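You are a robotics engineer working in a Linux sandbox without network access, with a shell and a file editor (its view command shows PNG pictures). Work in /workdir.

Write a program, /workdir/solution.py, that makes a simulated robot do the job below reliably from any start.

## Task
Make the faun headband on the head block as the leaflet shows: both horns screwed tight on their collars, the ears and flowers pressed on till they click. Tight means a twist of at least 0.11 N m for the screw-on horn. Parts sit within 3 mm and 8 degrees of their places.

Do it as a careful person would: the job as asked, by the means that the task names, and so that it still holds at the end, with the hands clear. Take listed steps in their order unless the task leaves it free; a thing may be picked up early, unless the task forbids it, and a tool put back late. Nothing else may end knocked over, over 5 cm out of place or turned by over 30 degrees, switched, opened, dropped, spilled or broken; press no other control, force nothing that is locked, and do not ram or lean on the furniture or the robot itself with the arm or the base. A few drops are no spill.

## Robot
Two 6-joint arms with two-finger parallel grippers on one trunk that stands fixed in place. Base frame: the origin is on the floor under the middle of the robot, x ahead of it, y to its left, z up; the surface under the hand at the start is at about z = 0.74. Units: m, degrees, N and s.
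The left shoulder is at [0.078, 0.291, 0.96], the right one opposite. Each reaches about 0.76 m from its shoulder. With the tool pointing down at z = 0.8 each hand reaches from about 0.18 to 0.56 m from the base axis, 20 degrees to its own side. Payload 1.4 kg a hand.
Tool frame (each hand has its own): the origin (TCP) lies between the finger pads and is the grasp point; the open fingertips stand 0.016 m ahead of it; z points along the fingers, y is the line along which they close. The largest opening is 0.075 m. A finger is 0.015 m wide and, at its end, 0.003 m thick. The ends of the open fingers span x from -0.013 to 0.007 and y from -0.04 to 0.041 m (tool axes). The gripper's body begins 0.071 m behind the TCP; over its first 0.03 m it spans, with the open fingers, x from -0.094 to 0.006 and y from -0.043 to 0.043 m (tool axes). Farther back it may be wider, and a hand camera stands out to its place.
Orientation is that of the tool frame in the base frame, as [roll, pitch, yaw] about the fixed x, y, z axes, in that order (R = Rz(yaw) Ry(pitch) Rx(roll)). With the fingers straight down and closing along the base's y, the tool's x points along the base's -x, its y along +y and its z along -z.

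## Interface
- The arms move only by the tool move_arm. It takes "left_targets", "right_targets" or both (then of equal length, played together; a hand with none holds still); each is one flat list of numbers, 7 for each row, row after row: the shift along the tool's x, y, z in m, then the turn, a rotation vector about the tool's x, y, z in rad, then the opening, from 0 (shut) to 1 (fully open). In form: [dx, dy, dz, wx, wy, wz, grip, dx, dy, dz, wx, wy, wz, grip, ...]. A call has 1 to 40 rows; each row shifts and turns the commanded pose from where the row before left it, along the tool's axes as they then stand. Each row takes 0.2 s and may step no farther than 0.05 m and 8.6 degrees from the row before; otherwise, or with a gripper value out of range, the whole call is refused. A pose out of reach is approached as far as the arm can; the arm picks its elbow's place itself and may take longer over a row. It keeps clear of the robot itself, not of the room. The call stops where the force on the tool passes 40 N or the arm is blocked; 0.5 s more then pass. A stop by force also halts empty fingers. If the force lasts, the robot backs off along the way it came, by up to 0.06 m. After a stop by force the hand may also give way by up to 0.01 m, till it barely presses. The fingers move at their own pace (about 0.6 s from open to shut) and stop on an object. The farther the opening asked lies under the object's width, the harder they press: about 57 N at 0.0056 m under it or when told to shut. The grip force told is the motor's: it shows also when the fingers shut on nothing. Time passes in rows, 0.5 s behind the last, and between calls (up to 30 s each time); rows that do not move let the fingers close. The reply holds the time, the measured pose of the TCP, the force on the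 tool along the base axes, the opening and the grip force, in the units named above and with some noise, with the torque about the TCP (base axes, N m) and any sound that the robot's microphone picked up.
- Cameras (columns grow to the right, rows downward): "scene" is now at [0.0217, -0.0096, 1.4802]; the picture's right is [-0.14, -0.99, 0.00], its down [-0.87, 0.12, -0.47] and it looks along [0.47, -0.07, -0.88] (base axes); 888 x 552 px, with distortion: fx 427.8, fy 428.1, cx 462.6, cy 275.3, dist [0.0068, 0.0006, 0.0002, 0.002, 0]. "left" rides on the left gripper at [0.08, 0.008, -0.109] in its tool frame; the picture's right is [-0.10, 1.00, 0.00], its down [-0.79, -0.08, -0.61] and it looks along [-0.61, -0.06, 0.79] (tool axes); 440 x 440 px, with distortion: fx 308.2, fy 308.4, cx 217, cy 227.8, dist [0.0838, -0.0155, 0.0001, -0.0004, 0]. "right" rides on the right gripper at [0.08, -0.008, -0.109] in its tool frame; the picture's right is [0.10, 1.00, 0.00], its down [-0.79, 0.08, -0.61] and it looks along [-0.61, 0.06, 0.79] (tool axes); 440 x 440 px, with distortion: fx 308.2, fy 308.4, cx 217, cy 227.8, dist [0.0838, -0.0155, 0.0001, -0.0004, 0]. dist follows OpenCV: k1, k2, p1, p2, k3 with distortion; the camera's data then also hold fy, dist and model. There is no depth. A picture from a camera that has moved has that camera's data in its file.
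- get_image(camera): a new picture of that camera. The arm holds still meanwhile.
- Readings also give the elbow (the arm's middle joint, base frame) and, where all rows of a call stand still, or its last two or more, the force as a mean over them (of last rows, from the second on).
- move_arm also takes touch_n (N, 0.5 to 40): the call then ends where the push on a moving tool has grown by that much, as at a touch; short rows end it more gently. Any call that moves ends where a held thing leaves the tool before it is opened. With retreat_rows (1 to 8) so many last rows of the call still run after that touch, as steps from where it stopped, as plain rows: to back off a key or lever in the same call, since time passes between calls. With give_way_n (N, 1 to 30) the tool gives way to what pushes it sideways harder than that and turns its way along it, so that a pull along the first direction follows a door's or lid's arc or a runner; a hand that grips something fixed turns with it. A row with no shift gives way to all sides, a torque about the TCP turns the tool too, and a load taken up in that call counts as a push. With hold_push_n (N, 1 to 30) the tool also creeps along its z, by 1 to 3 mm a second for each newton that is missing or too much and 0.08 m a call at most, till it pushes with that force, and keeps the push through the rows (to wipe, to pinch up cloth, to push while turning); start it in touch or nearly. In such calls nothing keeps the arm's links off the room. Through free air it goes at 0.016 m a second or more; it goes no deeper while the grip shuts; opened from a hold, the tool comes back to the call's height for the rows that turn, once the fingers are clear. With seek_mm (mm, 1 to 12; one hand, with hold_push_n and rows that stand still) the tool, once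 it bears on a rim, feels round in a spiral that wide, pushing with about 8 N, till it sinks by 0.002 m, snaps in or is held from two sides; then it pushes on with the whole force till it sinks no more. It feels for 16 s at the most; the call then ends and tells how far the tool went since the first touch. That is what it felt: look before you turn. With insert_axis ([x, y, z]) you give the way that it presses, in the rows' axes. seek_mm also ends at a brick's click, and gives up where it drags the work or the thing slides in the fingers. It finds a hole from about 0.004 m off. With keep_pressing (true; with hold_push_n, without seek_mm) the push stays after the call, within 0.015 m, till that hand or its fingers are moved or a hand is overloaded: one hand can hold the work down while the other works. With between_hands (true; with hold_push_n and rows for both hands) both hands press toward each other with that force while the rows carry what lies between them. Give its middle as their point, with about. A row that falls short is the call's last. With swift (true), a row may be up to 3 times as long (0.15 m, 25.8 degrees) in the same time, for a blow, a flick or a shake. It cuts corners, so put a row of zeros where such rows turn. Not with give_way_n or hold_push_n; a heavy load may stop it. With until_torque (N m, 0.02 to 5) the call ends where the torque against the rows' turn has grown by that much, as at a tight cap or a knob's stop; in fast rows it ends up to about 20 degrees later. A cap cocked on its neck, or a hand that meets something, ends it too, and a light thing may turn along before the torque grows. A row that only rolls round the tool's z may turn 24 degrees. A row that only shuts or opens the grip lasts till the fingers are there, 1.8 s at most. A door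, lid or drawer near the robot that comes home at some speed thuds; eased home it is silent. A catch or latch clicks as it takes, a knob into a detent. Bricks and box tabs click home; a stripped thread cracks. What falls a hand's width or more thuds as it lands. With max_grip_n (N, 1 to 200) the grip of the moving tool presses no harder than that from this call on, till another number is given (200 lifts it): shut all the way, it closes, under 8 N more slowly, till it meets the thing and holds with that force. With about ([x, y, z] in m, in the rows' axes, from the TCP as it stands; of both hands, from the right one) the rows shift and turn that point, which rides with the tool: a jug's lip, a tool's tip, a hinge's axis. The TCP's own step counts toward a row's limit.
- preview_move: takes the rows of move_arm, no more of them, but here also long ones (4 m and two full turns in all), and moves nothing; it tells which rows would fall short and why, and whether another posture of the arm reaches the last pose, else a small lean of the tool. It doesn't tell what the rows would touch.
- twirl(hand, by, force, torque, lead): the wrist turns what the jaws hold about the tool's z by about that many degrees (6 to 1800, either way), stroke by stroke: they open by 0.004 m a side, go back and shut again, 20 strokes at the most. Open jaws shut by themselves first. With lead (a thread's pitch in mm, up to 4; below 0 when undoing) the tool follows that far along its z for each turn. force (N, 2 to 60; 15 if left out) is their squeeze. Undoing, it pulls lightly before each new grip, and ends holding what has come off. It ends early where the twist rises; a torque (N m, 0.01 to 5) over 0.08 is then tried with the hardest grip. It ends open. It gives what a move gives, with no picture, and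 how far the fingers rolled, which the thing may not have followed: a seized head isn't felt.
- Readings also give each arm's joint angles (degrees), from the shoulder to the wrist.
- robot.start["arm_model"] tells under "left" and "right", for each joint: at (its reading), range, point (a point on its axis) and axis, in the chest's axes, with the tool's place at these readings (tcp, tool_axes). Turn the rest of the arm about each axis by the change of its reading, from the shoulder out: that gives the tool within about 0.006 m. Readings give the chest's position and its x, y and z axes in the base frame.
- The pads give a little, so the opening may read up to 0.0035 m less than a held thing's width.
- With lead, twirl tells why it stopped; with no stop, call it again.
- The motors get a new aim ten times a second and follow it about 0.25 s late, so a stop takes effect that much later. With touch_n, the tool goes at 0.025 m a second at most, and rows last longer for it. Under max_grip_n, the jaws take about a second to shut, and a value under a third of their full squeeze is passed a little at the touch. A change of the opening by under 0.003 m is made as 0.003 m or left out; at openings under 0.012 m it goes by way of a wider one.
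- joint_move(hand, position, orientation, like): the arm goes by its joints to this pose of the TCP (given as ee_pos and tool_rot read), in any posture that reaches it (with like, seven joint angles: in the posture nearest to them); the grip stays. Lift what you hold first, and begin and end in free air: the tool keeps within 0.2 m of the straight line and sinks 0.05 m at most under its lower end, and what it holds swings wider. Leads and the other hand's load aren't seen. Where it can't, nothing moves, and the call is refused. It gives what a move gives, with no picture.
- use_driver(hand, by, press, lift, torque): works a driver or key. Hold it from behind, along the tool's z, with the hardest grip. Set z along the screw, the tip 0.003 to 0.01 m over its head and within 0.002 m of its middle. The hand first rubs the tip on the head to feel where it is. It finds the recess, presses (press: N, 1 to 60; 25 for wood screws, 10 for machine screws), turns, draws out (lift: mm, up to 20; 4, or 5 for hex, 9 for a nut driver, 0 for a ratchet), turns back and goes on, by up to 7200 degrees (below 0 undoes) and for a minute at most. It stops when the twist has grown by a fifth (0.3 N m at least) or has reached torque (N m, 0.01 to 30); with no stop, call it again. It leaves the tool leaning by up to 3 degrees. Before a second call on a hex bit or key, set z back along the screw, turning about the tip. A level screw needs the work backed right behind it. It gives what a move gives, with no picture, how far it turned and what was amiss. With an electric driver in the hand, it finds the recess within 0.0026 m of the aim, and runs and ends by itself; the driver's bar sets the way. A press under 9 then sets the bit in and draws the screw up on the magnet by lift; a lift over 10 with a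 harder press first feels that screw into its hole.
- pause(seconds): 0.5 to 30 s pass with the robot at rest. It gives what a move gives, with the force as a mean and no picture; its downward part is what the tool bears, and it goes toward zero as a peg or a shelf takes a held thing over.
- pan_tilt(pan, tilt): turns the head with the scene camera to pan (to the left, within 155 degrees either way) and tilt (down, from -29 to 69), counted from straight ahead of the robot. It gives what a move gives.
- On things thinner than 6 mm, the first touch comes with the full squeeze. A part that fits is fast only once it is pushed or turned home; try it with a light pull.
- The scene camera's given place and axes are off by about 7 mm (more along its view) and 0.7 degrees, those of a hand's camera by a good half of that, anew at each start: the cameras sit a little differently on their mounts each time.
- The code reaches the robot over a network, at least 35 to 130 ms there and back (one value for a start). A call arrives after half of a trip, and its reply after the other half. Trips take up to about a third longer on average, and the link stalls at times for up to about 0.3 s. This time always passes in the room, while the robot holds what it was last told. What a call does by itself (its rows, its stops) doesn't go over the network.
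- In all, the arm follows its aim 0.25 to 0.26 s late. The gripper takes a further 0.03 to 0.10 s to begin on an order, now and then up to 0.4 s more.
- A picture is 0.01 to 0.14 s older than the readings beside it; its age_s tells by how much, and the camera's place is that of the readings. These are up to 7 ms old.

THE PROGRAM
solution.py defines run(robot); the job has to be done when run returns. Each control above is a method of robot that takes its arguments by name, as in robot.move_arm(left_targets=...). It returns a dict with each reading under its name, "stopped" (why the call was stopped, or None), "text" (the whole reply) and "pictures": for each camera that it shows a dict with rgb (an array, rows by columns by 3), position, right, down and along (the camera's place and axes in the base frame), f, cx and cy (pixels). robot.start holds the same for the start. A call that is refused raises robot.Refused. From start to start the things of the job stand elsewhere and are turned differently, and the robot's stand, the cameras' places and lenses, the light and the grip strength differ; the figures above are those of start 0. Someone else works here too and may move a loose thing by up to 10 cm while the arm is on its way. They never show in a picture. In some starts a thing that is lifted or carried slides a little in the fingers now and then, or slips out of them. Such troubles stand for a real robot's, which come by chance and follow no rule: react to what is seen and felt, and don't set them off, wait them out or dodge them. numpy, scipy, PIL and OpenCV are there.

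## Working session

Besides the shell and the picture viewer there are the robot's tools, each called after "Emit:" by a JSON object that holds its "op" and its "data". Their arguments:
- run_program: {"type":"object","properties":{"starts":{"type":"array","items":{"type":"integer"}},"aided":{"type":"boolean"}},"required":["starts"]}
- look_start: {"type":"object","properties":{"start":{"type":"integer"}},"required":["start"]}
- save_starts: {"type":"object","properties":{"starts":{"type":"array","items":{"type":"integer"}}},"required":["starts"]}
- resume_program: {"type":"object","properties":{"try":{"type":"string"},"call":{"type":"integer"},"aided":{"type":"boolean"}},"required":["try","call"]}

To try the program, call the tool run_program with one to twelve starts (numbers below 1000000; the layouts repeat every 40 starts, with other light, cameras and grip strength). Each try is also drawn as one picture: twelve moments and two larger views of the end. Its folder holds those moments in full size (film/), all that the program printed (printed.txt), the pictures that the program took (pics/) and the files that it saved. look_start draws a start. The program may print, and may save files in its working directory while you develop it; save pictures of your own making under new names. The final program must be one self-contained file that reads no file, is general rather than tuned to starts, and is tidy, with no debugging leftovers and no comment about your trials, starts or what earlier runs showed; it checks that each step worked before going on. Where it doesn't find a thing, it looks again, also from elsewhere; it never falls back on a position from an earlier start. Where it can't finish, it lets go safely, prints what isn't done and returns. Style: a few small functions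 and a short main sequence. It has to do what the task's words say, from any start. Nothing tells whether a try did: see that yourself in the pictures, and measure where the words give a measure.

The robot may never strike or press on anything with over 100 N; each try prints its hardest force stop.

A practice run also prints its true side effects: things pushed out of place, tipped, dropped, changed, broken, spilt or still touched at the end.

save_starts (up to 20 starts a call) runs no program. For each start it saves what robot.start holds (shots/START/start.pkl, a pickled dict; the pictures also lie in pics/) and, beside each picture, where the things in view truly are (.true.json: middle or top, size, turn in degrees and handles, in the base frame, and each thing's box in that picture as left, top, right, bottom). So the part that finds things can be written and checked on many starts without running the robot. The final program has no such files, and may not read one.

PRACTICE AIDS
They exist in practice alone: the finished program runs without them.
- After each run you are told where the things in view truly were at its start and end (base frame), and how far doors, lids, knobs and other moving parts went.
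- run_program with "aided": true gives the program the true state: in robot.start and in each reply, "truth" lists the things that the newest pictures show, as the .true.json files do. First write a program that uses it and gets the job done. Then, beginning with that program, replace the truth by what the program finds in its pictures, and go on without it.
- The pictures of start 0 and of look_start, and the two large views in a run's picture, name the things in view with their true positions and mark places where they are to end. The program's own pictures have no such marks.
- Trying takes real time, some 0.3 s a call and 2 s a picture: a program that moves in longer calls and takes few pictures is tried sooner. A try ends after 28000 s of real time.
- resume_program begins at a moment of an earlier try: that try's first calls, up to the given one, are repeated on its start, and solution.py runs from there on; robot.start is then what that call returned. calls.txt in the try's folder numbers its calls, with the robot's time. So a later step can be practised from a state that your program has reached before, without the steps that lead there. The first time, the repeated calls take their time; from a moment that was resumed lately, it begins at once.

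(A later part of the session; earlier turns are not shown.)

```bash
cd /workdir && cat src/10_bench.py src/13_run.py
```

```text
# ---------------------------------------------------------------- looking and getting about

GAZES = np.array([downward(yaw, tilt, roll) for yaw in range(-120, 121, 15) for tilt in range(-30, 61, 15)
                  for roll in (-35, 0, 35)])


class Bench:
    """Both arms, the cameras and all that is known of the things in front of them."""

    def __init__(self, robot):
        self.robot, self.belief = robot, Belief()
        self.arms = [Arm(robot, self.belief, side) for side in ('left', 'right')]
        self.arms[0].other, self.arms[1].other = self.arms[::-1]
        self.scene = Camera(self.belief, None, np.eye(4), spread(0.6, 7), 'scene')
        self.board = Frame(self.belief, None, shift((430, 0, 749)), spread(0, 0), BOARD)
        self.head = Frame(self.belief, self.board, np.eye(4), spread((0.05, 0.05, 0.3), (0.3, 0.3, 0.1)), HEAD)
        self.leaflet = Frame(self.belief, self.board, shift(500 * X), spread(0, 0), LEAFLET)
        self.parts = kit(self.head)
        self.band = self.parts[0]

    def solids(self, *without):
        things = [self.board, self.head, self.leaflet, *self.arms, *(part for part in self.parts if part.found)]
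        links = [link for arm in self.arms if arm not in without for link in arm.links(arm.q)]
        fixed = [(STAND, np.eye(4)), (NEIGHBOURS, self.board.pose)]
        return [(thing.shape, thing.pose) for thing in things if thing not in without] + links + fixed

    def space(self, *without):
        return Space(self.board.pose, self.solids(*without))

    def held(self, arm):
        return next((part for part in self.parts if part.parent is arm), None)

    def idle(self):
        return [arm for arm in self.arms if not self.held(arm)]

    def go(self, arm, target, opening=None):
        """Takes the tool to a pose by a clear way, with the other arm parked unless it holds something."""
        if arm.other in self.idle():
            self.park(arm.other)
        if not arm.aim_known:
            arm.take_aim()
        part = self.held(arm)
        carried = apply(part.state, part.shape.skin[::len(part.shape.skin) // 150 + 1]) if part else np.zeros((0, 3))
        space = self.space(arm, part)
        if opening is not None and space.clearance(arm, arm.q[None], opening)[0] > 5:
            arm.fingers(opening)
        arm.follow(space.route(arm, posture(arm.base, target), carried), 0.7 if part else 1.0)
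        if np.linalg.norm((arm.pose - target)[:3, 3]) > 25:
            raise Trouble(f'the {arm.name} arm fell short')
        if opening is not None:
            arm.fingers(opening)

    def park(self, arm):
        goal = np.radians([55 * arm.sign, 0, 90, 75, 0, 0])
        if abs(goal - arm.q).max() > 0.1:
            arm.follow(self.space(arm).route(arm, goal, np.zeros((0, 3))))

    def picture(self, camera):
        return self.robot.get_image(camera=camera.name)['pictures'][camera.name]

    def look(self, camera):
        return self.study(View(self.picture(camera), camera))

    def look_with_both(self):
        return [self.look(arm.camera) for arm in self.arms]

    def study(self, view):
        """Fits all that a picture shows. The view's `shares` tell how well each thing was met."""
        view.balance(self.solids())
        near = [part for part in self.parts if part.found and (view.camera is self.scene or np.linalg.norm(part.centre - view.eye) < 400)]
        for thing in [self.head, self.board, *sorted(near, key=lambda part: part.parent is self.board)]:
            if thing.parent is self.board and thing is not self.head:
                thing.loosen(1, 0.3)
                self.bed(thing)
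            least = 0.75 if thing.parent in self.arms else 0.65 if self.head in (thing, thing.parent) else 0.5
            share = view.fit(thing, self.solids(thing), least)
            if share is not None and share < least and least > 0.5:
                (thing.slide if thing.parent in self.arms else self.jostle)(1.5)
                share = view.fit(thing, self.solids(thing))
            if share is not None:
                view.shares[thing] = share
        return view

    def jostle(self, times=1):
        """Allows for the head block having given way to a touch, and the band within the play of its rests."""
        self.head.loosen(*times * np.array([(0.03, 0.03, 0.4), (0.3, 0.3, 0.02)]), np.zeros(3))
        if self.band.parent is self.head:
            self.band.loosen(*times * np.array([(0.4, 1.5, 0.5), (0.4, 0.4, 0.3)]), np.zeros(3))
            for k, play in ((0, 0.015), (2, 0.01), (3, 0.7), (4, 1.5), (5, 0.8)):
                self.belief.measure(self.band.slope_from(self.head)[k], -to_twist(self.band.offset)[k], play)

    def bed(self, part):
        """Uses the fact that a part lying about touches the board or the table."""
        points = apply(part.state, part.shape.skin)
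        heights = points[:, 2] + BOARD_THICK * (abs(points[:, :2]) > BOARD_HALF).any(1)
        k, up = heights.argmin(), part.state[2, :3]
        slope = np.r_[np.cross(part.shape.skin[k], up), up] @ part.slope_from(self.board)
        if abs(heights[k]) < 3:
            self.belief.measure(slope, -heights[k], 0.6)

    def viewpoint(self, arm, target, known=(), distance=(190, 240, 300, 370, 450), subject=None, busy=()):
        """The cheapest tool pose with a free sight of a point, from another side than the `known` eyes.

        It leaves room for the other arm to take the `busy` postures.
        """
        tools = np.concatenate([shift(target) @ GAZES @ shift(-apply(arm.camera.state, (0, -0.2 * far, far))) for far in distance])
        q = posture(arm.base, tools)
        tools, q = tools[arm.slack(q) > 8], q[arm.slack(q) > 8]
        for other in busy:
            roomy = distances(arm.spine(q), arm.other.spine(other[None])).min((1, 2)) > 175
            tools, q = tools[roomy], q[roomy]
        rays = apply(tools, arm.camera.state[:3, 3]) - target
        cost = np.linalg.norm(rays, axis=1) / 40 + np.linalg.norm(q - arm.q, axis=1)
        cost -= 6 * unit(rays)[:, 2] * (target[2] < self.board.pose[2, 3] + 50)
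        for eye in known:
            cost += 10 * (unit(rays) @ unit(eye - target)) ** 4
        space = Space(self.board.pose, self.solids(*self.idle()) + arm.other.solids(busy))
        solids = self.solids(*self.idle(), subject)
        for k in np.argsort(cost):
            eye, sight = target + rays[k], np.r_[np.eye(3), -np.eye(3)] * 6 - rays[k]
            if space.clearance(arm, q[k:k + 1], FULL_OPENING, enough=25)[0] >= 25:
                first = np.min([shape.hit(apply(inverse(T), eye), sight @ T[:3, :3])[0] for shape, T in solids], axis=0)
                if (first > 0.93).sum() >= 5:
                    return cost[k], tools[k]
        return NEVER, None

    def peer(self, target, known=(), arms=None, **options):
        """Looks at a point with the hand that suits best, or with the head if no hand has a free sight."""
        choices = [(*self.viewpoint(arm, target, known, **options), arm) for arm in arms or self.idle()]
        cost, tool, arm = min(choices, key=lambda choice: choice[0], default=(NEVER, None, None))
        if cost == NEVER:
            return self.look(self.scene)
        with suppress(Trouble):
            self.go(arm, tool, FULL_OPENING)
        return self.look(arm.camera)

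    def find_board(self):
        """Finds the head block, and with it the board, in the head camera's picture."""
        for tilt in (56, 48, 64):
            self.robot.pan_tilt(pan=0, tilt=tilt)
            picture = self.picture(self.scene)
            self.scene.state = camera_pose(picture)
            view, height, shifts = View(picture, self.scene), TABLE + BOARD_THICK + 90, lattice((60, 60, 0), 3)
            ahead, finds = (abs(view.plane(height)[..., :2] - (450, 0)) < 300).all(-1), []
            for pixel in view.blobs(['head'], ahead, 50, 4):
                at = view.at_height(pixel, height) - 90 * Z
                scores = view.match(HEAD, [shift(at)], shifts, np.zeros_like(ahead))[0]
                finds.append(Find(scores.max(), None, shift(at + shifts[scores.argmax()])))
            for find in best(finds, 4):
                self.board.put(None, find.pose, (0.1, 0.1, 1.5), (8, 8, 2))
                view.balance(self.solids())
                if all((view.fit(thing, self.solids(thing)) or 0) >= 0.5 for thing in (self.head, self.board)):
                    return view
        raise Trouble('the head block is not in sight')

    def find_leaflet(self, view):
        """Finds the leaflet behind the board. If it is not made out, it counts as standing right at the board's edge."""
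        def fit_from(at, least=NEVER):
            self.leaflet.put(self.board, self.board.pose @ shift(at) @ turn(Y, 27), (0.1, 1, 2.5), (8, 8, 0.5))
            return view.fit(self.leaflet, self.solids(self.leaflet), least) or 0
        if fit_from(max(lattice((30, 60, 0), 15) + (200, 0, -BOARD_THICK), key=fit_from), 0.5) < 0.5:
            fit_from((165, 0, -BOARD_THICK))

    def find_parts(self, view):
        """Searches a picture for the parts whose places are not known: first the band, which may hide others."""
        for parts in ([self.band], self.parts):
            views, finds = [view.keep(self.solids())], []
            for kind in dict.fromkeys(part.kind for part in parts if not part.found):
                rough = [best(guesses(views, kind, at, 0.7 * kind.shape.radius + 5), 2) for at in leads(views[0], self.board.pose, kind)]
                finds += [refine(views, self.board.pose, find) for find in best(sum(rough, []), 8)]
            self.adopt([find._replace(score=find.score - 0.2 * find.kind.blunders_near(find.pose)) for find in finds])

    def adopt(self, finds):
        """Gives the best finds to the parts that are missing, one to a place. Twins get the seats on their sides."""
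        for score, kind, T in best(finds, len(finds)):
            part = next((part for part in self.parts if part.kind is kind and not part.found), None)
            rivals = [other for other in self.parts if other.found and other.overlaps(kind.shape, T)]
            if part and score > max([CONVINCING, *(other.found for other in rivals)]):
                for other in rivals:
                    other.found = 0
                part.found, part.shape, part.down = score, kind.shape, -T[2, :3]
                part.put(self.board, T, 3, 2.5)
        for a, b in itertools.combinations([part for part in self.parts if part.found and part.parent is self.board], 2):
            if a.kind is b.kind and (a.centre - b.centre)[1] * a.seat[1, 3] < 0:
                a.seat, b.seat = b.seat, a.seat

    def inspect(self, part):
        """Finds out from two sides where a loose part lies, and whether it is not rather one that looks alike."""
        at, views = part.centre, []
        for _ in range(2):
            views.append(self.peer(at, [view.eye for view in views], subject=part).keep(self.solids(part)))
        kinds = dict.fromkeys(other.kind for other in self.parts if not other.done and other.kind.resembles(part.kind))
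        rough = [find for kind in kinds for find in guesses(views, kind, ground(self.board.pose, at), 15 + kind.shape.radius / 5)]
        find, = best([refine(views, self.board.pose, find) for find in [Find(0, part.kind, part.pose), *rough]], 1)
        part.found = 0
        self.adopt([find])
        if not part.found:
            part.kind.blunders.append(at)
            raise Trouble('it is not where it was')

    def search(self, part):
        """Looks for a part with the head, then with the hands, behind the head block first."""
        for arm in self.arms:
            self.park(arm)
        view = self.look(self.scene)
        for other in self.parts:
            if other.parent is self.board and view.denies(other):
                other.found = 0
        self.find_parts(view)
        for x, y in ((130, 0), (60, 130), (60, -130), (-150, 0), (100, 330), (100, -330), (-120, 300), (-120, -300)):
            if not part.found:
                self.find_parts(self.peer(apply(self.board.pose, (x, y, 15)), distance=(300, 370)))
        if not part.found:
            raise Trouble('it is nowhere to be seen')

    def calibrate(self, arm):
        """Learns where the camera sits on the hand, then how far the joints are off, from views of the board."""
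        for opening in (15, FULL_OPENING):
            arm.fingers(opening)
            View(self.picture(arm.camera), arm.camera).fit(arm, [])
        eyes = []
        for x, y, distance in ((0, 0, 400), (0, 60, 360), (0, 0, 300), (-60, 300, 300), (60, 220, 300), (0, 40, 260), (0, 0, 260)):
            target = apply(self.board.pose, (x, y * arm.sign, 170 if y < 100 else 30))
            eyes.append(self.peer(target, eyes[-2:], [arm], distance=[distance]).eye)

    def survey(self):
        for arm in self.arms:
            arm.take_aim()
            arm.follow([np.r_[arm.q[0], np.radians([0, 90, 75]), arm.q[4:]]])
            self.park(arm)
        view = self.find_board()
        self.find_leaflet(view)
        self.find_parts(view)
        for arm in self.arms:
            self.calibrate(arm)
        nouns = [part.noun for part in self.parts]
        self.parts.sort(key=lambda part: (nouns.index(part.noun), -part.seat[1, 3]))


def run(robot):
    maker = Maker(robot)
    try:
        maker.survey()
        for part in maker.parts:
            maker.fit_on(part)
        maker.straighten()
        print('The faun headband is made.')
    except Trouble as trouble:
        print(f'Not finished: {trouble}. Still to fit:', ', '.join(part.name for part in maker.parts if not part.done) or 'nothing')
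    maker.clear_away()
```

```bash
cd /workdir && cat src/08_parts.py src/04_models.py
```

```text
# ---------------------------------------------------------------- the parts and how they may be held

LIFT, BACK, SPARE = 25, 30, 11
NEVER = np.inf
Grasps = namedtuple('Grasps', 'tools widths risks fitting')


def pinches(at, closings, width, risk=0.0, fitting=0.0):
    """Tool poses in a part's frame that pinch it at a point, coming from all sides, with the cost of using them."""
    found = []
    for y in unit(closings):
        z = unit(np.cross(y, np.cross(y, Z if abs(y[2]) < 0.99 else X)))
        for degrees in range(0, 360, 15):
            T = pose(np.c_[np.cross(y, z), y, z], at) @ turn(Y, degrees) @ shift(-PAD)
            found.append((T, width, risk, fitting))
    return found


def touches(at):
    """Tool poses that rest the lowest corner of the shut fingertips on a point."""
    tips = box((-4.9, -2.4, 12.6), (7.1, 2.4, 12.6))
    for yaw, tilt, roll in itertools.product(range(0, 360, 15), (15, 30, 45, 55), range(-90, 91, 30)):
        T = downward(yaw, tilt, roll)
        corners = apply(T, tips)
        yield shift(at - corners[corners[:, 2] < corners[:, 2].min() + 0.5].mean(0)) @ T, 0, tilt / 10, 0


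def all_round(step):
    return spin(2, np.radians(range(0, 360, step)))[..., 0]


class Kind:
    """What parts of one sort share. `downs` are the directions that may face the table, the usual ones first."""

    def __init__(self, shape, downs, grasps, turns=False, squeeze=30, steady=1, proud=0.0, top=None):
        self.shape, self.downs, self.steady, self.blunders = shape, unit(downs), steady, []
        self.turns, self.squeeze, self.proud, self.top = turns, squeeze, proud, top
        self.grasps = self.unhindered(grasps)

    def unhindered(self, grasps):
        """The grasps in whose way the part itself does not stand."""
        grasps, tree = Grasps(*map(np.array, zip(*grasps))), cKDTree(self.shape.skin)
        for back, spare, least in ((0, 3, -1), (15, SPARE, 1.5), (BACK, SPARE, 1.5)):
            balls = apply(grasps.tools, hand_balls(grasps.widths + spare * (grasps.widths > 0)) - back * Z)
            free = (tree.query(balls, distance_upper_bound=50)[0] - HAND_BALLS[:, 3]).min(1) > least
            grasps = Grasps(*(column[free] for column in grasps))
        return grasps

    @cached_property
    def askew(self):
        """Slanted and shallow grasps, for a part that lies awkwardly."""
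        skews = [(shift(PAD - back * Z) @ from_twist([*np.radians([x, 0, z]), 0, 0, 0]) @ shift(-PAD), (x * x + z * z) / 100 + back / 2)
                 for x, z in lattice((26, 26), 13) for back in (0, 3.5) if np.hypot(x, z) < 30]
        return self.unhindered((tool @ skew, width, risk + more, 0) for tool, width, risk, _ in zip(*self.grasps) for skew, more in skews)

    @cached_property
    def crowding(self):
        """For each two grasps, the cost of two hands using them at once."""
        balls, radii = np.float32(apply(self.grasps.tools, hand_balls(self.grasps.widths + SPARE / 2))), np.float32(HAND_BALLS[:, 3])
        pads, palms = apply(self.grasps.tools, PAD), apply(self.grasps.tools, PALM)
        opposed = np.tril((distances(pads, pads) > 8) & (distances(palms, palms) > 160))
        gaps, squares = np.zeros((len(balls), len(balls))), (balls ** 2).sum(-1)
        for k, own in enumerate(balls):
            facing = np.flatnonzero(opposed[k])
            far = np.sqrt((squares[facing, :, None] + squares[k] - 2 * balls[facing] @ own.T).clip(0))
            gaps[k, facing] = gaps[facing, k] = ((far - radii).min(2) - radii).min(1)
        return np.where(gaps > 2, 16 / gaps.clip(2), NEVER)

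    def resembles(self, other):
        return self.top == other.top if self.top else self is other

    def blunders_near(self, T):
        """How often a closer look has shown no such part at this place."""
        return sum(np.linalg.norm(apply(T, self.shape.centre) - at) < 15 for at in self.blunders)

    def lying(self, down, at, step=15):
        """Poses in which the part rests with its middle over a point of a surface."""
        T = pose(Rotation.align_vectors([-Z], [down])[0].as_matrix()) @ shift(-self.shape.centre)
        T = shift(-Z * apply(T, self.shape.points)[:, 2].min()) @ T
        yaws = [0] if self.turns and abs(down[2]) > 0.99 else range(0, 360, step)
        return [shift(at) @ turn(Z, yaw) @ T for yaw in yaws]


def tilted(*degrees):
    return [(np.sin(a), 0, -np.cos(a)) for a in np.radians(degrees)]


def band_kind():
    grasps = [g for at in (STUD, STUD * MIRROR) for g in pinches(at + 10 * Z, all_round(20), 6)]
    return Kind(BAND, tilted(0, 90, -68), grasps, squeeze=57)


def horn_kind():
    waist = all_round(30) @ spin(1, np.radians(22)).T
    grasps = pinches(14 * Z, all_round(15), 32) + pinches((6.5, 0, 40), waist, 25, 3, NEVER)
    return Kind(HORN, [-Z, *(all_round(45) + 0.18 * Z)], grasps, proud=THREAD)


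def ear_kind(side):
    middle, across = apply(LEAF, 25 * Z) * (1, side, 1), LEAF[:3, 1] * (1, side, 1)
    grasps = pinches(11 * Z, [X, -X], 17) + pinches(middle, [X, -X], 11, 1, 4)
    for high in (0, 2 * X, -2 * X, 4 * X, -4 * X):
        risk = np.linalg.norm(high) ** 2 / 5
        grasps += pinches(high + middle, [across, -across], 37, risk, 4)
        grasps += pinches(high + 11 * Z - side * 1.5 * Y, [Z, -Z], 22, risk / 2, NEVER)
    return Kind(ear_shape(side), [(x, 0.12 * side, 0) for x in (-1, 1)], grasps, steady=2, proud=4.5, top=22.1)


def flower_kind(colour, bloom, heart=None):
    grasps = pinches(19 * Z, all_round(15), 27) + pinches(4 * Z, all_round(30), 13, 1, NEVER)
    return Kind(flower_shape(bloom, colour, heart), tilted(0, 63, 90, 137, 180), grasps, turns=True, proud=4.7, top=bloom[-1][1])


class Part(Frame):
    """A part, and its seat in the frame of what it is fitted to.

    `stem` is the height of the pin that it goes on, `found` tells how surely it has been made out,
    `down` is the side that it was found lying on, and `tried` lists tool poses that are better not used again.
    """

    def __init__(self, host, noun, kind, seat, stem):
        super().__init__(host.belief, None, np.eye(4), spread(0, 0), kind.shape)
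        self.host, self.noun, self.kind, self.seat, self.stem = host, noun, kind, shift(seat), stem
        self.found, self.down, self.done, self.tried = 0, -Z, False, []

    @property
    def name(self):
        return ('', 'left ', 'right ')[int(np.sign(self.seat[1, 3]))] + self.noun

    @property
    def offset(self):
        return inverse(self.host.pose @ self.seat) @ self.pose

    @property
    def on_pin(self):
        axis, at = self.offset[:3, 2:].T
        return np.linalg.norm(at[:2]) < 2.5 and at[2] < (self.stem + self.kind.proud) / 2 and angle(axis, Z) < 8

    def overlaps(self, shape, T):
        mine, its = apply(self.pose, [self.shape.centre, *self.shape.centres]), apply(T, [shape.centre, *shape.centres])
        return distances(mine, its).min() < 11

    def slide(self, times=1):
        """Allows for the part having slid between the fingers."""
        self.loosen(times * np.array([2, 6, 2]), times * np.array([2, 0.5, 2]), apply(inverse(self.state), PAD))


def kit(head):
    """The parts in the order of the leaflet."""
    rim = [g for risk, z in enumerate((7.5, 9, 10.5)) for g in pinches(z * Z, all_round(15), 40, risk ** 2)]
    collar, horn = Kind(COLLAR, tilted(0, 22), rim, turns=True), horn_kind()
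    pink, daisy = flower_kind('pink', ROSE), flower_kind('white', DAISY, 'gold')
    band, steps = Part(head, 'headband', band_kind(), REST * Z, 30), []
    for noun, kinds, seat, stem in [('collar', [collar] * 2, STUD, 19.5), ('horn', [horn] * 2, STUD + COLLAR_THICK * Z, 9.4),
                                    ('ear', [ear_kind(1), ear_kind(-1)], EAR_PEG, 11),
                                    ('pink rose', [pink] * 2, VINE[2], 8.2), ('daisy', [daisy] * 2, VINE[1], 8.2)]:
        steps += [(noun, kinds[0], seat, stem), (noun, kinds[1], seat * MIRROR, stem)]
    steps += [('sunflower', flower_kind('yellow', DAISY, 'root'), CROWN, 8.2),
              ('red rose', flower_kind('red', ROSE), VINE[0], 8.2)]
    return [band] + [Part(band, *step) for step in steps]


# ---------------------------------------------------------------- what the things look like

# Mean and scatter of brightness, redness and yellowness, in logarithms. 'none' only hides what lies behind it.
COLOURS = {
    'board': ((5.00, 0.04, 0.33), (0.35, 0.030, 0.08)),
    'peg': ((4.47, 0.12, 0.47), (0.39, 0.029, 0.08)),
    'head': ((4.66, 0.11, 0.46), (0.37, 0.025, 0.08)),
    'dark': ((3.90, 0.01, 0.04), (0.45, 0.040, 0.10)),
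    'hand': ((3.70, 0.02, 0.03), (0.50, 0.090, 0.14)),
    'steel': ((4.60, 0.00, 0.12), (0.50, 0.050, 0.10)),
    'brown': ((3.90, 0.18, 0.23), (0.44, 0.043, 0.08)),
    'green': ((3.90, -0.27, 0.50), (0.55, 0.120, 0.13)),
    'moss': ((4.30, -0.44, 0.67), (0.45, 0.080, 0.10)),
    'root': ((3.98, 0.14, 0.26), (0.42, 0.049, 0.12)),
    'horn': ((4.28, 0.06, 0.51), (0.44, 0.030, 0.13)),
    'tip': ((4.52, 0.02, 0.62), (0.45, 0.033, 0.13)),
    'ear': ((4.57, 0.18, 0.48), (0.31, 0.020, 0.05)),
    'lining': ((4.65, 0.26, 0.12), (0.35, 0.040, 0.06)),
    'gold': ((4.75, -0.07, 0.88), (0.38, 0.075, 0.27)),
    'yellow': ((4.50, -0.20, 1.17), (0.38, 0.090, 0.23)),
    'white': ((5.25, 0.01, 0.12), (0.32, 0.025, 0.07)),
    'red': ((3.50, 1.00, 0.10), (0.45, 0.260, 0.10)),
    'pink': ((4.14, 0.59, -0.08), (0.45, 0.120, 0.09)),
}
NUMBER = {colour: k + 1 for k, colour in enumerate(COLOURS)}
TABLE, BOARD_HALF, BOARD_THICK = 740.0, np.array([135.0, 420.0]), 9.0
REST, COLLAR_THICK, THREAD = 39.4, 9.7, 7.0
STUD, EAR_PEG, CROWN = np.array([0, 41.1, 113.4]), np.array([0, 86.0, 65.3]), np.array([0, 0, 117.7])
VINE = np.array([(-47.1, 0, 111.6), (-44.1, 34.1, 105.6), (-35.1, 66.1, 88.6)])
MIRROR = np.array([1, -1, 1])


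def both_sides(pieces):
    return pieces + [(colour, points * MIRROR) for colour, points in pieces]


def post(at, radius, height):
    return lathe([(radius, 0), (radius, height - 1), (radius - 0.8, height)], at, sides=10)


def head_shape():
    dome = [(np.cos(a), 85.3 + 65.2 * np.sin(a) ** 1.04) for a in np.radians(np.linspace(0, 87, 12))]
    cheek = np.array([(x, y, z) for x, z in ((12, 38.4), (21.5, 38.4), (17.7, 65), (22, 65)) for y in (60, 78)])
    rest = [('dark', cheek), ('dark', cheek * (-1, 1, 1)), ('dark', box((-21.5, 62, 32), (21.5, 78.7, 38.4)))]
    return Shape([('head', lathe([(1, 30.5), *dome], sides=40) * (76, 66, 1)), ('dark', lathe([(40, 12), (40, 31)])),
                  ('dark', lathe([(81.7, 0), (81.7, 11), (78.5, 12.7)], sides=48)), *both_sides(rest)], 4)


def pegs_shape():
    side = [post((-85.4, 335, 0), 4.3, 9), box((-97, 377.5, 0), (-74, 381.7, 17.5)),
            *[post((-90, y, 0), 2, 4) for y in (140, 200, 260)]]
    pegs = [*side, *[points * MIRROR for points in side],
            *[box((x - 4.3, y - 11.5, 0), (x + 4.3, y + 11.5, 18.5)) for x in (57, 93) for y in (187.3, 323.3)],
            *[post((75, y, 0), 2.7, 7) for y in (-160, -245)], *[post((-20, y, 0), 3, 5) for y in (-150, -220)]]
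    return Shape([('peg', points) for points in pegs], 3)


def band_shape():
    bow = [(70 * np.cos(a), 45.3 + 69.6 * np.sin(a), np.cos(a), np.sin(a)) for a in np.radians(range(0, 91, 10))]
    cuts = [[(x, y - d * ny, z - d * nz) for x in (-13, 13) for d in (0, 3.3)] for y, z, ny, nz in [(70, 0, 1, 0), *bow]]
    boss = lathe([(11.4, 0), (11.4, -14.3)], sides=24)
    boss[24:, 2] -= 0.8 * boss[24:, 1]
    twig = [*(VINE - 9.9 * Z), (-23.9, 72.1, 67.9), (-11.5, 71.2, 58.2)]
    leaf = np.array([(0, -2.7, 0), (0, 2.7, 0), (13.6, -3, 0), (13.6, 3, 0), (17.6, 0, 0), (13.6, 0, 2), (13.6, 0, -2)])
    side = [('brown', np.vstack(pair)) for pair in zip(cuts, cuts[1:])]
    side += [('brown', boss + STUD), ('steel', post(STUD, 3, 18.8)),
             ('brown', box((-8.8, 66, 60.3), (8.8, 95, 65.3))), ('steel', post(EAR_PEG, 3.3, 11))]
    side += [('green', rod(a, b, 2.5)) for a, b in zip(twig, twig[1:])]
    side += [('green', apply(turn(Z, 180 - yaw), leaf) + VINE[k] - 7 * Z)
             for k, yaw in ((0, 38), (1, -18), (1, 58), (2, 2), (2, 78))]
    knots = [*VINE, *(VINE[1:] * MIRROR)]
    return Shape([*both_sides(side), ('green', lathe([(5.1, -4), (5.1, 0)], CROWN)),
                  *[('green', lathe([(5.5, -10), (5.5, 0)], at)) for at in knots],
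                  *[('steel', post(at, 1.5, 8.2)) for at in [*knots, CROWN]]])


def horn_shape():
    middle = np.c_[(0, 0, 1, 3.5, 7.3, 12.7, 19.6, 26.8), np.zeros(8), np.linspace(0, 74, 8)]
    along = [Z, *unit(np.gradient(middle, axis=0))[1:]]
    rings = [apply(pose(np.c_[np.cross(Y, z), Y, z], at), lathe([(r, 0)]))
             for at, z, r in zip(middle, along, (17.1, 16.3, 14.9, 13, 10.6, 7.6, 4.5, 1.1))]
    colours = ['root'] * 2 + ['horn'] * 2 + ['tip'] * 3
    return Shape([(colour, np.vstack(rings[k:k + 2])) for k, colour in enumerate(colours)], blends=True)


def ear_shape(side):
    widths = (3.4, 8.2, 13.2, 16.8, 18.5, 17.6, 14.6, 10.2, 5.8, 1)
    leaf = lathe(zip(widths, (0, 4, 10, 18, 27, 36, 45, 54, 61, 67.1)), sides=16) * (0.3, 1, 1)
    lining = (leaf - 32 * Z) * (0.6, 0.72, 0.75) + (-2.7, 0, 32)
    return Shape([('ear', lathe([(8.5, 0), (8.5, 18), (5, 22.1)])), ('ear', apply(LEAF, leaf) * (1, side, 1)),
                  ('lining', apply(LEAF, lining) * (1, side, 1))], blends=True)


def flower_shape(bloom, colour, heart=None):
    pieces = [('green', lathe([(6.2, 0), (6.8, 9.5)])), ('green', lathe([(6.8, 9.5), bloom[0]])), (colour, lathe(bloom))]
    return Shape(pieces + [(heart, lathe([(3.8, -1), (3.8, 0.1)], bloom[-1][1] * Z))] * bool(heart))


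# Along a finger: tool z, its far edge in tool x, and its inner and outer face.
FINGER = np.array([(-74, -92, 1.2, 26), (-58, -92, 1.2, 25), (-44, -57.4, 0.9, 19.5), (-29, -37.8, 0.6, 13.3),
                   (-14, -27.5, 0.3, 7.1), (12.6, -4.9, -0.3, 2.45)])


@lru_cache(maxsize=40)
def hand_shape(opening):
    cuts = [[(x, y + opening / 2, z) for x in (far, 7.1) for y in faces] for z, far, *faces in FINGER]
    finger = [('hand' if k else 'none', np.vstack(cuts[k:k + 2])) for k in range(5)]
    return Shape([*both_sides(finger), ('none', box((-94, -45, -92), (9, 45, -58))),
                  ('none', lathe([(32, -200), (32, -92)], (-44, 0, 0))), ('none', box((64, -24, -136), (104, 24, -112)))], 4)


LEAF = shift((1.1, 6.6, 16.2)) @ turn(X, -62.3)
ROSE, DAISY = [(8.6, 11.3), (12.2, 14.6), (13.5, 21), (8.2, 23.9)], [(8.3, 12), (11.8, 14), (12.4, 20.8), (5.9, 22.8)]
HEAD, PEGS, BAND, HORN = head_shape(), pegs_shape(), band_shape(), horn_shape()
BOARD = Shape([*PEGS.pieces, *[('board', box((x, y, -BOARD_THICK), (x + 134.5, y + 140, 0)))
                               for x in (-134.5, 0) for y in range(-420, 420, 140)]], 5)
SPINNING_HORN = Shape([('root', lathe([(17.1, 0), (16.3, 10.6), (15, 21)])), ('none', lathe([(16, 21), (21, 53), (27, 74)]))])
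COLLAR = Shape([('moss', lathe([(18.1, 0), (20.1, 2.8), (19.6, 6.5), (14, COLLAR_THICK)], sides=32))])
STAND = Shape([('none', box((-100, -440, 795), (161, 440, 865)))], 200)
NEIGHBOURS = Shape([('none', box((40, -900, 0), (400, -495, 125)))], 200)
LEAFLET = Shape([('white', box((0, -210, 0), (3, 210, 299)))], 8)
LINKS = [Shape([('none', lathe([(45, -35), (45, length + 35)], sides=10))], 15) for length in (UPPER_ARM, FOREARM, 85, 60)]
```

```bash
cd /workdir && cat src/11_plan.py src/09_space.py
```

```text
# ---------------------------------------------------------------- choosing grasps

Leg = namedtuple('Leg', 'arm grasp end where')


def apart(tools, tool):
    """How far the hand has to move between tool poses."""
    corners = box((-60, -40, -60), (20, 40, 0))
    return np.linalg.norm(apply(tools, corners) - apply(tool, corners), axis=-1).mean(-1)


class Planner:
    """Finds the cheapest chain of grasps that takes a part to its seat, by way of the table or the other hand."""

    def __init__(self, bench, part, grasps=None):
        self.bench, self.part, self.grasps = bench, part, grasps or part.kind.grasps
        self.space = bench.space(part, *bench.arms)

    def costs(self, T, rise=LIFT, extra=0.0, space=None):
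        """For each arm and grasp, the cost of taking or leaving the part at a pose."""
        tools = T @ self.grasps.tools
        costs = np.zeros((2, 1)) + self.grasps.risks + extra
        for tool in self.part.tried:
            costs += (6 - apart(tools, tool) / 15).clip(0)
        for arm, cost in zip(self.bench.arms, costs):
            slack, gaps = np.full(len(cost), 90.0), np.full(len(cost), 7.0)
            stops = [(np.eye(4), shift(-back * Z)) for back in (0, 12, BACK)] + [(shift(rise * Z), np.eye(4))]
            for up, back in stops:
                left = np.flatnonzero(cost < NEVER)
                q = posture(arm.base, up @ tools[left] @ back)
                slack[left] = np.minimum(slack[left], arm.slack(q))
                q, left = q[slack[left] > 2], left[slack[left] > 2]
                clear = (space or self.space).clearance(arm, q, self.grasps.widths[left] + SPARE, enough=7, skim=5)
                gaps[left] = np.minimum(gaps[left], clear)
                cost[(gaps < 0.3) | (slack <= 2)] = NEVER
            cost += 8 / (gaps.clip(0) + 0.7) + 150 / slack.clip(2) ** 2
        return costs

    def seats(self):
        """The poses in which the part may be set on, and their costs. A horn needs room for its first turn."""
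        part = self.part
        seats = [part.seat @ turn(Z, yaw) for yaw in (range(0, 360, 15) if part.kind.turns or part.shape is HORN else [0])]
        costs = np.array([self.costs(part.host.pose @ seat, part.stem + 15, self.grasps.fitting) for seat in seats])
        if part.shape is HORN:
            costs = np.maximum.reduce([np.roll(costs, k, 0) for k in range(3)])
            costs[1:] += 60
        return seats, costs

    def spots(self):
        """Two free points of the board on either side."""
        for side in (1, -1):
            spots = apply(self.bench.board.pose, [(x, y * side, 0) for x in range(-100, 41, 20) for y in range(140, 381, 20)])
            free = self.space.tree.query(spots)[0].clip(None, min(self.part.shape.radius, 70) + 15)
            inward = np.linalg.norm(spots[:, :2] - (370, 150 * side), axis=1)
            for _ in range(2):
                spot = spots[(free - inward / 15).argmax()]
                free[np.linalg.norm(spots - spot, axis=1) < 70] = 0
                yield spot

    def rests(self):
        """Poses in which the part may be set down and stays as it is set."""
        part = self.part
        downs = [-Z, part.down] if part.shape is HORN else part.kind.downs[:part.kind.steady]
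        for spot, down in itertools.product(self.spots(), downs):
            for T in part.kind.lying(down, spot, 30):
                feet = apply(inverse(self.bench.board.pose) @ T, part.shape.points)
                gap = self.space.tree.query(apply(T, part.shape.skin[::5]), distance_upper_bound=6)[0].min()
                if gap > 6 and (abs(feet[feet[:, 2] < 4, :2]) < BOARD_HALF - 3).all():
                    yield T

    def refuge(self):
        """The lowest pose in which a badly held part can be left on the board."""
        part, arm = self.part, self.part.parent
        turned = GAZES @ part.state
        centres, lowest = apply(turned, part.shape.centre), apply(turned, part.shape.points)[..., 2].min(1)
        turned[:, :3, 3] -= np.c_[centres[:, :2], lowest]
        places = np.concatenate([shift(spot) @ turned for spot in self.spots()])
        q = posture(arm.base, places @ inverse(part.state))
        free = (arm.slack(q) > 15) & (self.space.clearance(arm, q, arm.opening + SPARE) > 1)
        if not free.any():
            raise Trouble('it cannot be set down')
        return places[free][apply(places[free], part.shape.centre)[:, 2].argmin()]

    def touch(self):
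        """The arm and the grasp that suit the part best where it is."""
        costs = self.costs(self.part.pose, 10)
        if costs.min() == NEVER:
            raise Trouble('no hand reaches it')
        a, g = np.unravel_index(costs.argmin(), costs.shape)
        return self.bench.arms[a], self.grasps.tools[g], self.grasps.widths[g]

    def first_grasp(self):
        try:
            arm, g, *_ = self.plan()[0]
        except Trouble:
            if self.part.parent in self.bench.arms:
                raise
            return Planner(self.bench, self.part, self.part.kind.askew).touch()
        return arm, self.grasps.tools[g], self.grasps.widths[g]

    def meetings(self):
        """Poses in the air, over the board, in which the part may pass from hand to hand."""
        x, y, z = self.bench.board.pose[:3, 3]
        at = np.clip(x, 370, 440), y - np.copysign(130, y), z + 230
        return [pose(R, at - R @ self.part.shape.centre) for R in Rotation.random(250, random_state=0).as_matrix()]

    def regrasps(self, totals, stations):
        """For each station the costs after passing it, and for each grasp the one before."""
        for T, costs, where in stations:
            arrive = totals + costs
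            if where == 'table':
                yield arrive.min() + costs + 3, np.broadcast_to(arrive.argmin(), totals.shape), T, where
            for giver, cost in enumerate(arrive if where == 'air' else []):
                held = np.flatnonzero(cost < NEVER)
                if len(held):
                    passed = cost[held, None] + self.part.kind.crowding[held]
                    reached = passed.min(0) + costs + 8
                    reached[giver] = NEVER
                    yield reached, np.tile(held[passed.argmin(0)] + giver * len(cost), (2, 1)), T, where

    def beginnings(self, keep):
        """The costs of the first grasps: the present one if it is kept, else any new one."""
        part, holds = self.part, np.array([self.part.parent is arm for arm in self.bench.arms])
        if keep:
            grasp = (apart(self.grasps.tools, inverse(part.state)) + abs(self.grasps.widths - part.parent.opening)).argmin()
            self.grasps = self.grasps._replace(tools=self.grasps.tools.copy())
            self.grasps.tools[grasp] = inverse(part.state)
            return np.where(np.outer(holds, np.arange(len(self.grasps.tools)) == grasp), 0, NEVER)
        if holds.any():
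            return self.costs(part.pose, 0, np.where(holds, NEVER, 0)[:, None], self.bench.space(part, part.parent.other))
        return self.costs(part.pose)

    def plan(self, keep=False):
        """The legs of the best way."""
        arms, totals, (seats, endings) = self.bench.arms, self.beginnings(keep), self.seats()
        ways, best, stations = np.full(totals.shape, None), (NEVER, []), None
        for count in range(4):
            seat, a, g = np.unravel_index((totals + endings).argmin(), endings.shape)
            if totals[a, g] + endings[seat, a, g] < best[0]:
                best = totals[a, g] + endings[seat, a, g], [*(ways[a, g] or []), Leg(arms[a], g, seats[seat], 'seat')]
            if best[0] < endings.min() + 10 + 8 * count or count == 3:
                break
            stations = stations or [*[(T, self.costs(T), 'table') for T in self.rests()],
                                    *[(T, self.costs(T, 0), 'air') for T in self.meetings() if self.part.shape is not COLLAR]]
            before = ways.copy()
            for reached, source, T, where in list(self.regrasps(totals, stations)):
                for a, g in np.argwhere(reached < totals):
                    came = np.unravel_index(source[a, g], totals.shape)
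                    ways[a, g] = [*(before[came] or []), Leg(arms[came[0]], came[1], T, where)]
                totals = np.minimum(totals, reached)
        if not best[1]:
            raise Trouble('no grasp takes it to its seat')
        return best[1]


# ---------------------------------------------------------------- keeping clear

def finger_balls():
    """Balls that fill the finger on the tool's +y side: centre, radius and the side that it opens to."""
    for z, pitch in ((11, 4), (7, 4), (3, 5), (-2, 5), (-8, 6), (-15, 8), (-24, 10), (-35, 14), (-49, 18), (-65, 20)):
        far, inner, outer = (np.interp(z, FINGER[:, 0], column) for column in FINGER.T[1:])
        half = (outer - inner) / 2
        for x in np.linspace(far + half * 0.6, 7 - half * 0.6, int((7 - far - half) / pitch) + 2):
            yield x, inner + half, z, half * 1.2 + 0.2, 1


HAND_BALLS = np.array([*finger_balls(), *(np.array([*finger_balls()]) * (1, -1, 1, 1, -1)),
                       *[(x, y, -77, 24, 0) for x in (-78, -44, -8) for y in (-32, 0, 32)],
                       (-44, 0, -110, 42, 0), (-44, 0, -145, 46, 0), (-44, 0, -180, 48, 0),
                       (15, 0, -120, 20, 0), (48, 0, -120, 20, 0), (86, 0, -120, 30, 0)])


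def hand_balls(opening):
    return HAND_BALLS[:, :3] + np.multiply.outer(opening, HAND_BALLS[:, 4:] * Y / 2)


def downward(yaw, tilt, roll=0):
    """The tool pointing down, tilted forward, turned about the vertical, and rolled about the fingers."""
    return turn(Z, yaw) @ turn(Y, 180 - tilt) @ turn(Z, roll)


class Space:
    """Tells how far an arm and what it carries stay from the table, the things on it and what stands around it."""

    def __init__(self, board, solids):
        boxes = STAND, NEIGHBOURS, LEAFLET
        self.to_board, self.boxes = inverse(board), [(shape.points, inverse(T)) for shape, T in solids if shape in boxes]
        skins = [apply(T, (PEGS if shape is BOARD else shape).skin) for shape, T in solids if shape not in boxes]
        self.tree = cKDTree(np.vstack(skins))

    def gap(self, centres, radii, enough, skim):
        x, y, z = np.moveaxis(apply(self.to_board, centres), -1, 0)
        off_board = np.maximum(abs(x) - BOARD_HALF[0], abs(y) - BOARD_HALF[1])
        table = np.minimum(z + BOARD_THICK, np.hypot(z.clip(0), off_board.clip(0))) - radii
        far = np.linalg.norm(centres[..., :2], axis=-1) - MAST
        for corners, T in self.boxes:
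            at = apply(T, centres)
            far = np.minimum(far, np.linalg.norm(at - at.clip(corners[0], corners[-1]), axis=-1) - 3)
        gaps = np.minimum(table * np.where(radii < 5, skim, 1), far - radii).min(-1).clip(None, enough)
        open_ = gaps > -3
        for low, high in ((-9, 5), (5, 25), (25, 60)):
            some = (radii > low) & (radii <= high)
            if some.any() and open_.any():
                far = self.tree.query(centres[open_][:, some], distance_upper_bound=radii[some].max() + enough)[0]
                gaps[open_] = np.minimum(gaps[open_], (far - radii[some]).min(-1))
                open_ = gaps > -3
        return gaps

    def clearance(self, arm, q, opening, carried=np.zeros((0, 3)), enough=8.0, skim=1):
        """For each posture the least gap, up to `enough`. The fingertips' gap to the table counts `skim` times."""
        tools, joints, _ = chain(arm.base, q)
        limbs = [joints[:, k] + (joints[:, k + 1] - joints[:, k]) * share for k, share in
                 ((1, 0.5), (1, 0.75), (2, 0), (2, 0.25), (2, 0.5), (2, 0.75), (3, 0), (4, 0), (4, 0.8))]
        centres = np.concatenate([apply(tools, hand_balls(opening)), np.stack(limbs, 1), apply(tools, carried)], 1)
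        gaps = self.gap(centres, np.r_[HAND_BALLS[:, 3], [50] * len(limbs), [0] * len(carried)], enough, skim)
        near = (gaps > 0) & (tools[:, 0, 3] < 330)
        gaps[near] = np.minimum(gaps[near], arm.room(q[near], np.broadcast_to(opening, len(q))[near]))
        return gaps

    def route(self, arm, goal, carried):
        """Postures that lead to the goal: straight if that is clear, else over points drawn higher and higher up."""
        dice, ends = np.random.default_rng(0), np.array([arm.q, goal])
        slack = self.clearance(arm, ends, arm.opening, carried, 25)
        for care, boldness in itertools.product((1, 0.3, 0), np.linspace(0, 1, 100) ** 0.7):
            lifts, bends, inward = dice.integers(2, size=3)
            lifted = [shift(lifts * boldness * dice.normal(130 * Z, (35, 35, 60))) @ T for T in chain(arm.base, ends)[0]]
            middle = posture(arm.base, np.array(lifted))
            middle += (middle[::-1] - middle) * dice.uniform(0, 0.4 * inward, (2, 1))
            middle += np.radians(bends * boldness * dice.normal((0, -28, 0, 0, 0, 0), (12, 10, 18, 18, 12, 12), (2, 6)))
            corners = np.vstack([ends[0], middle.clip(LIMITS[:, 0] + 0.12, LIMITS[:, 1] - 0.12), ends[1]])
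            path = np.vstack([np.linspace(a, b, int(np.degrees(abs(b - a)) @ (4, 4, 3, 2, 2, 1) / 12) + 2)[1:]
                              for a, b in zip(corners, corners[1:])])
            tips = apply(chain(arm.base, np.vstack([ends, path]))[0], HAND_BALLS[[0, -1, -4], :3])
            from_ends = np.linalg.norm(tips[2:, None] - tips[:2], axis=-1).min(-1)
            wanted = np.minimum((slack - 1.5 + 0.15 * care * from_ends).min(1), 6 + 16 * care)
            if (self.clearance(arm, path, arm.opening, carried, 25) >= wanted).all():
                return path
        raise Trouble(f'the {arm.name} arm finds no clear way')
```

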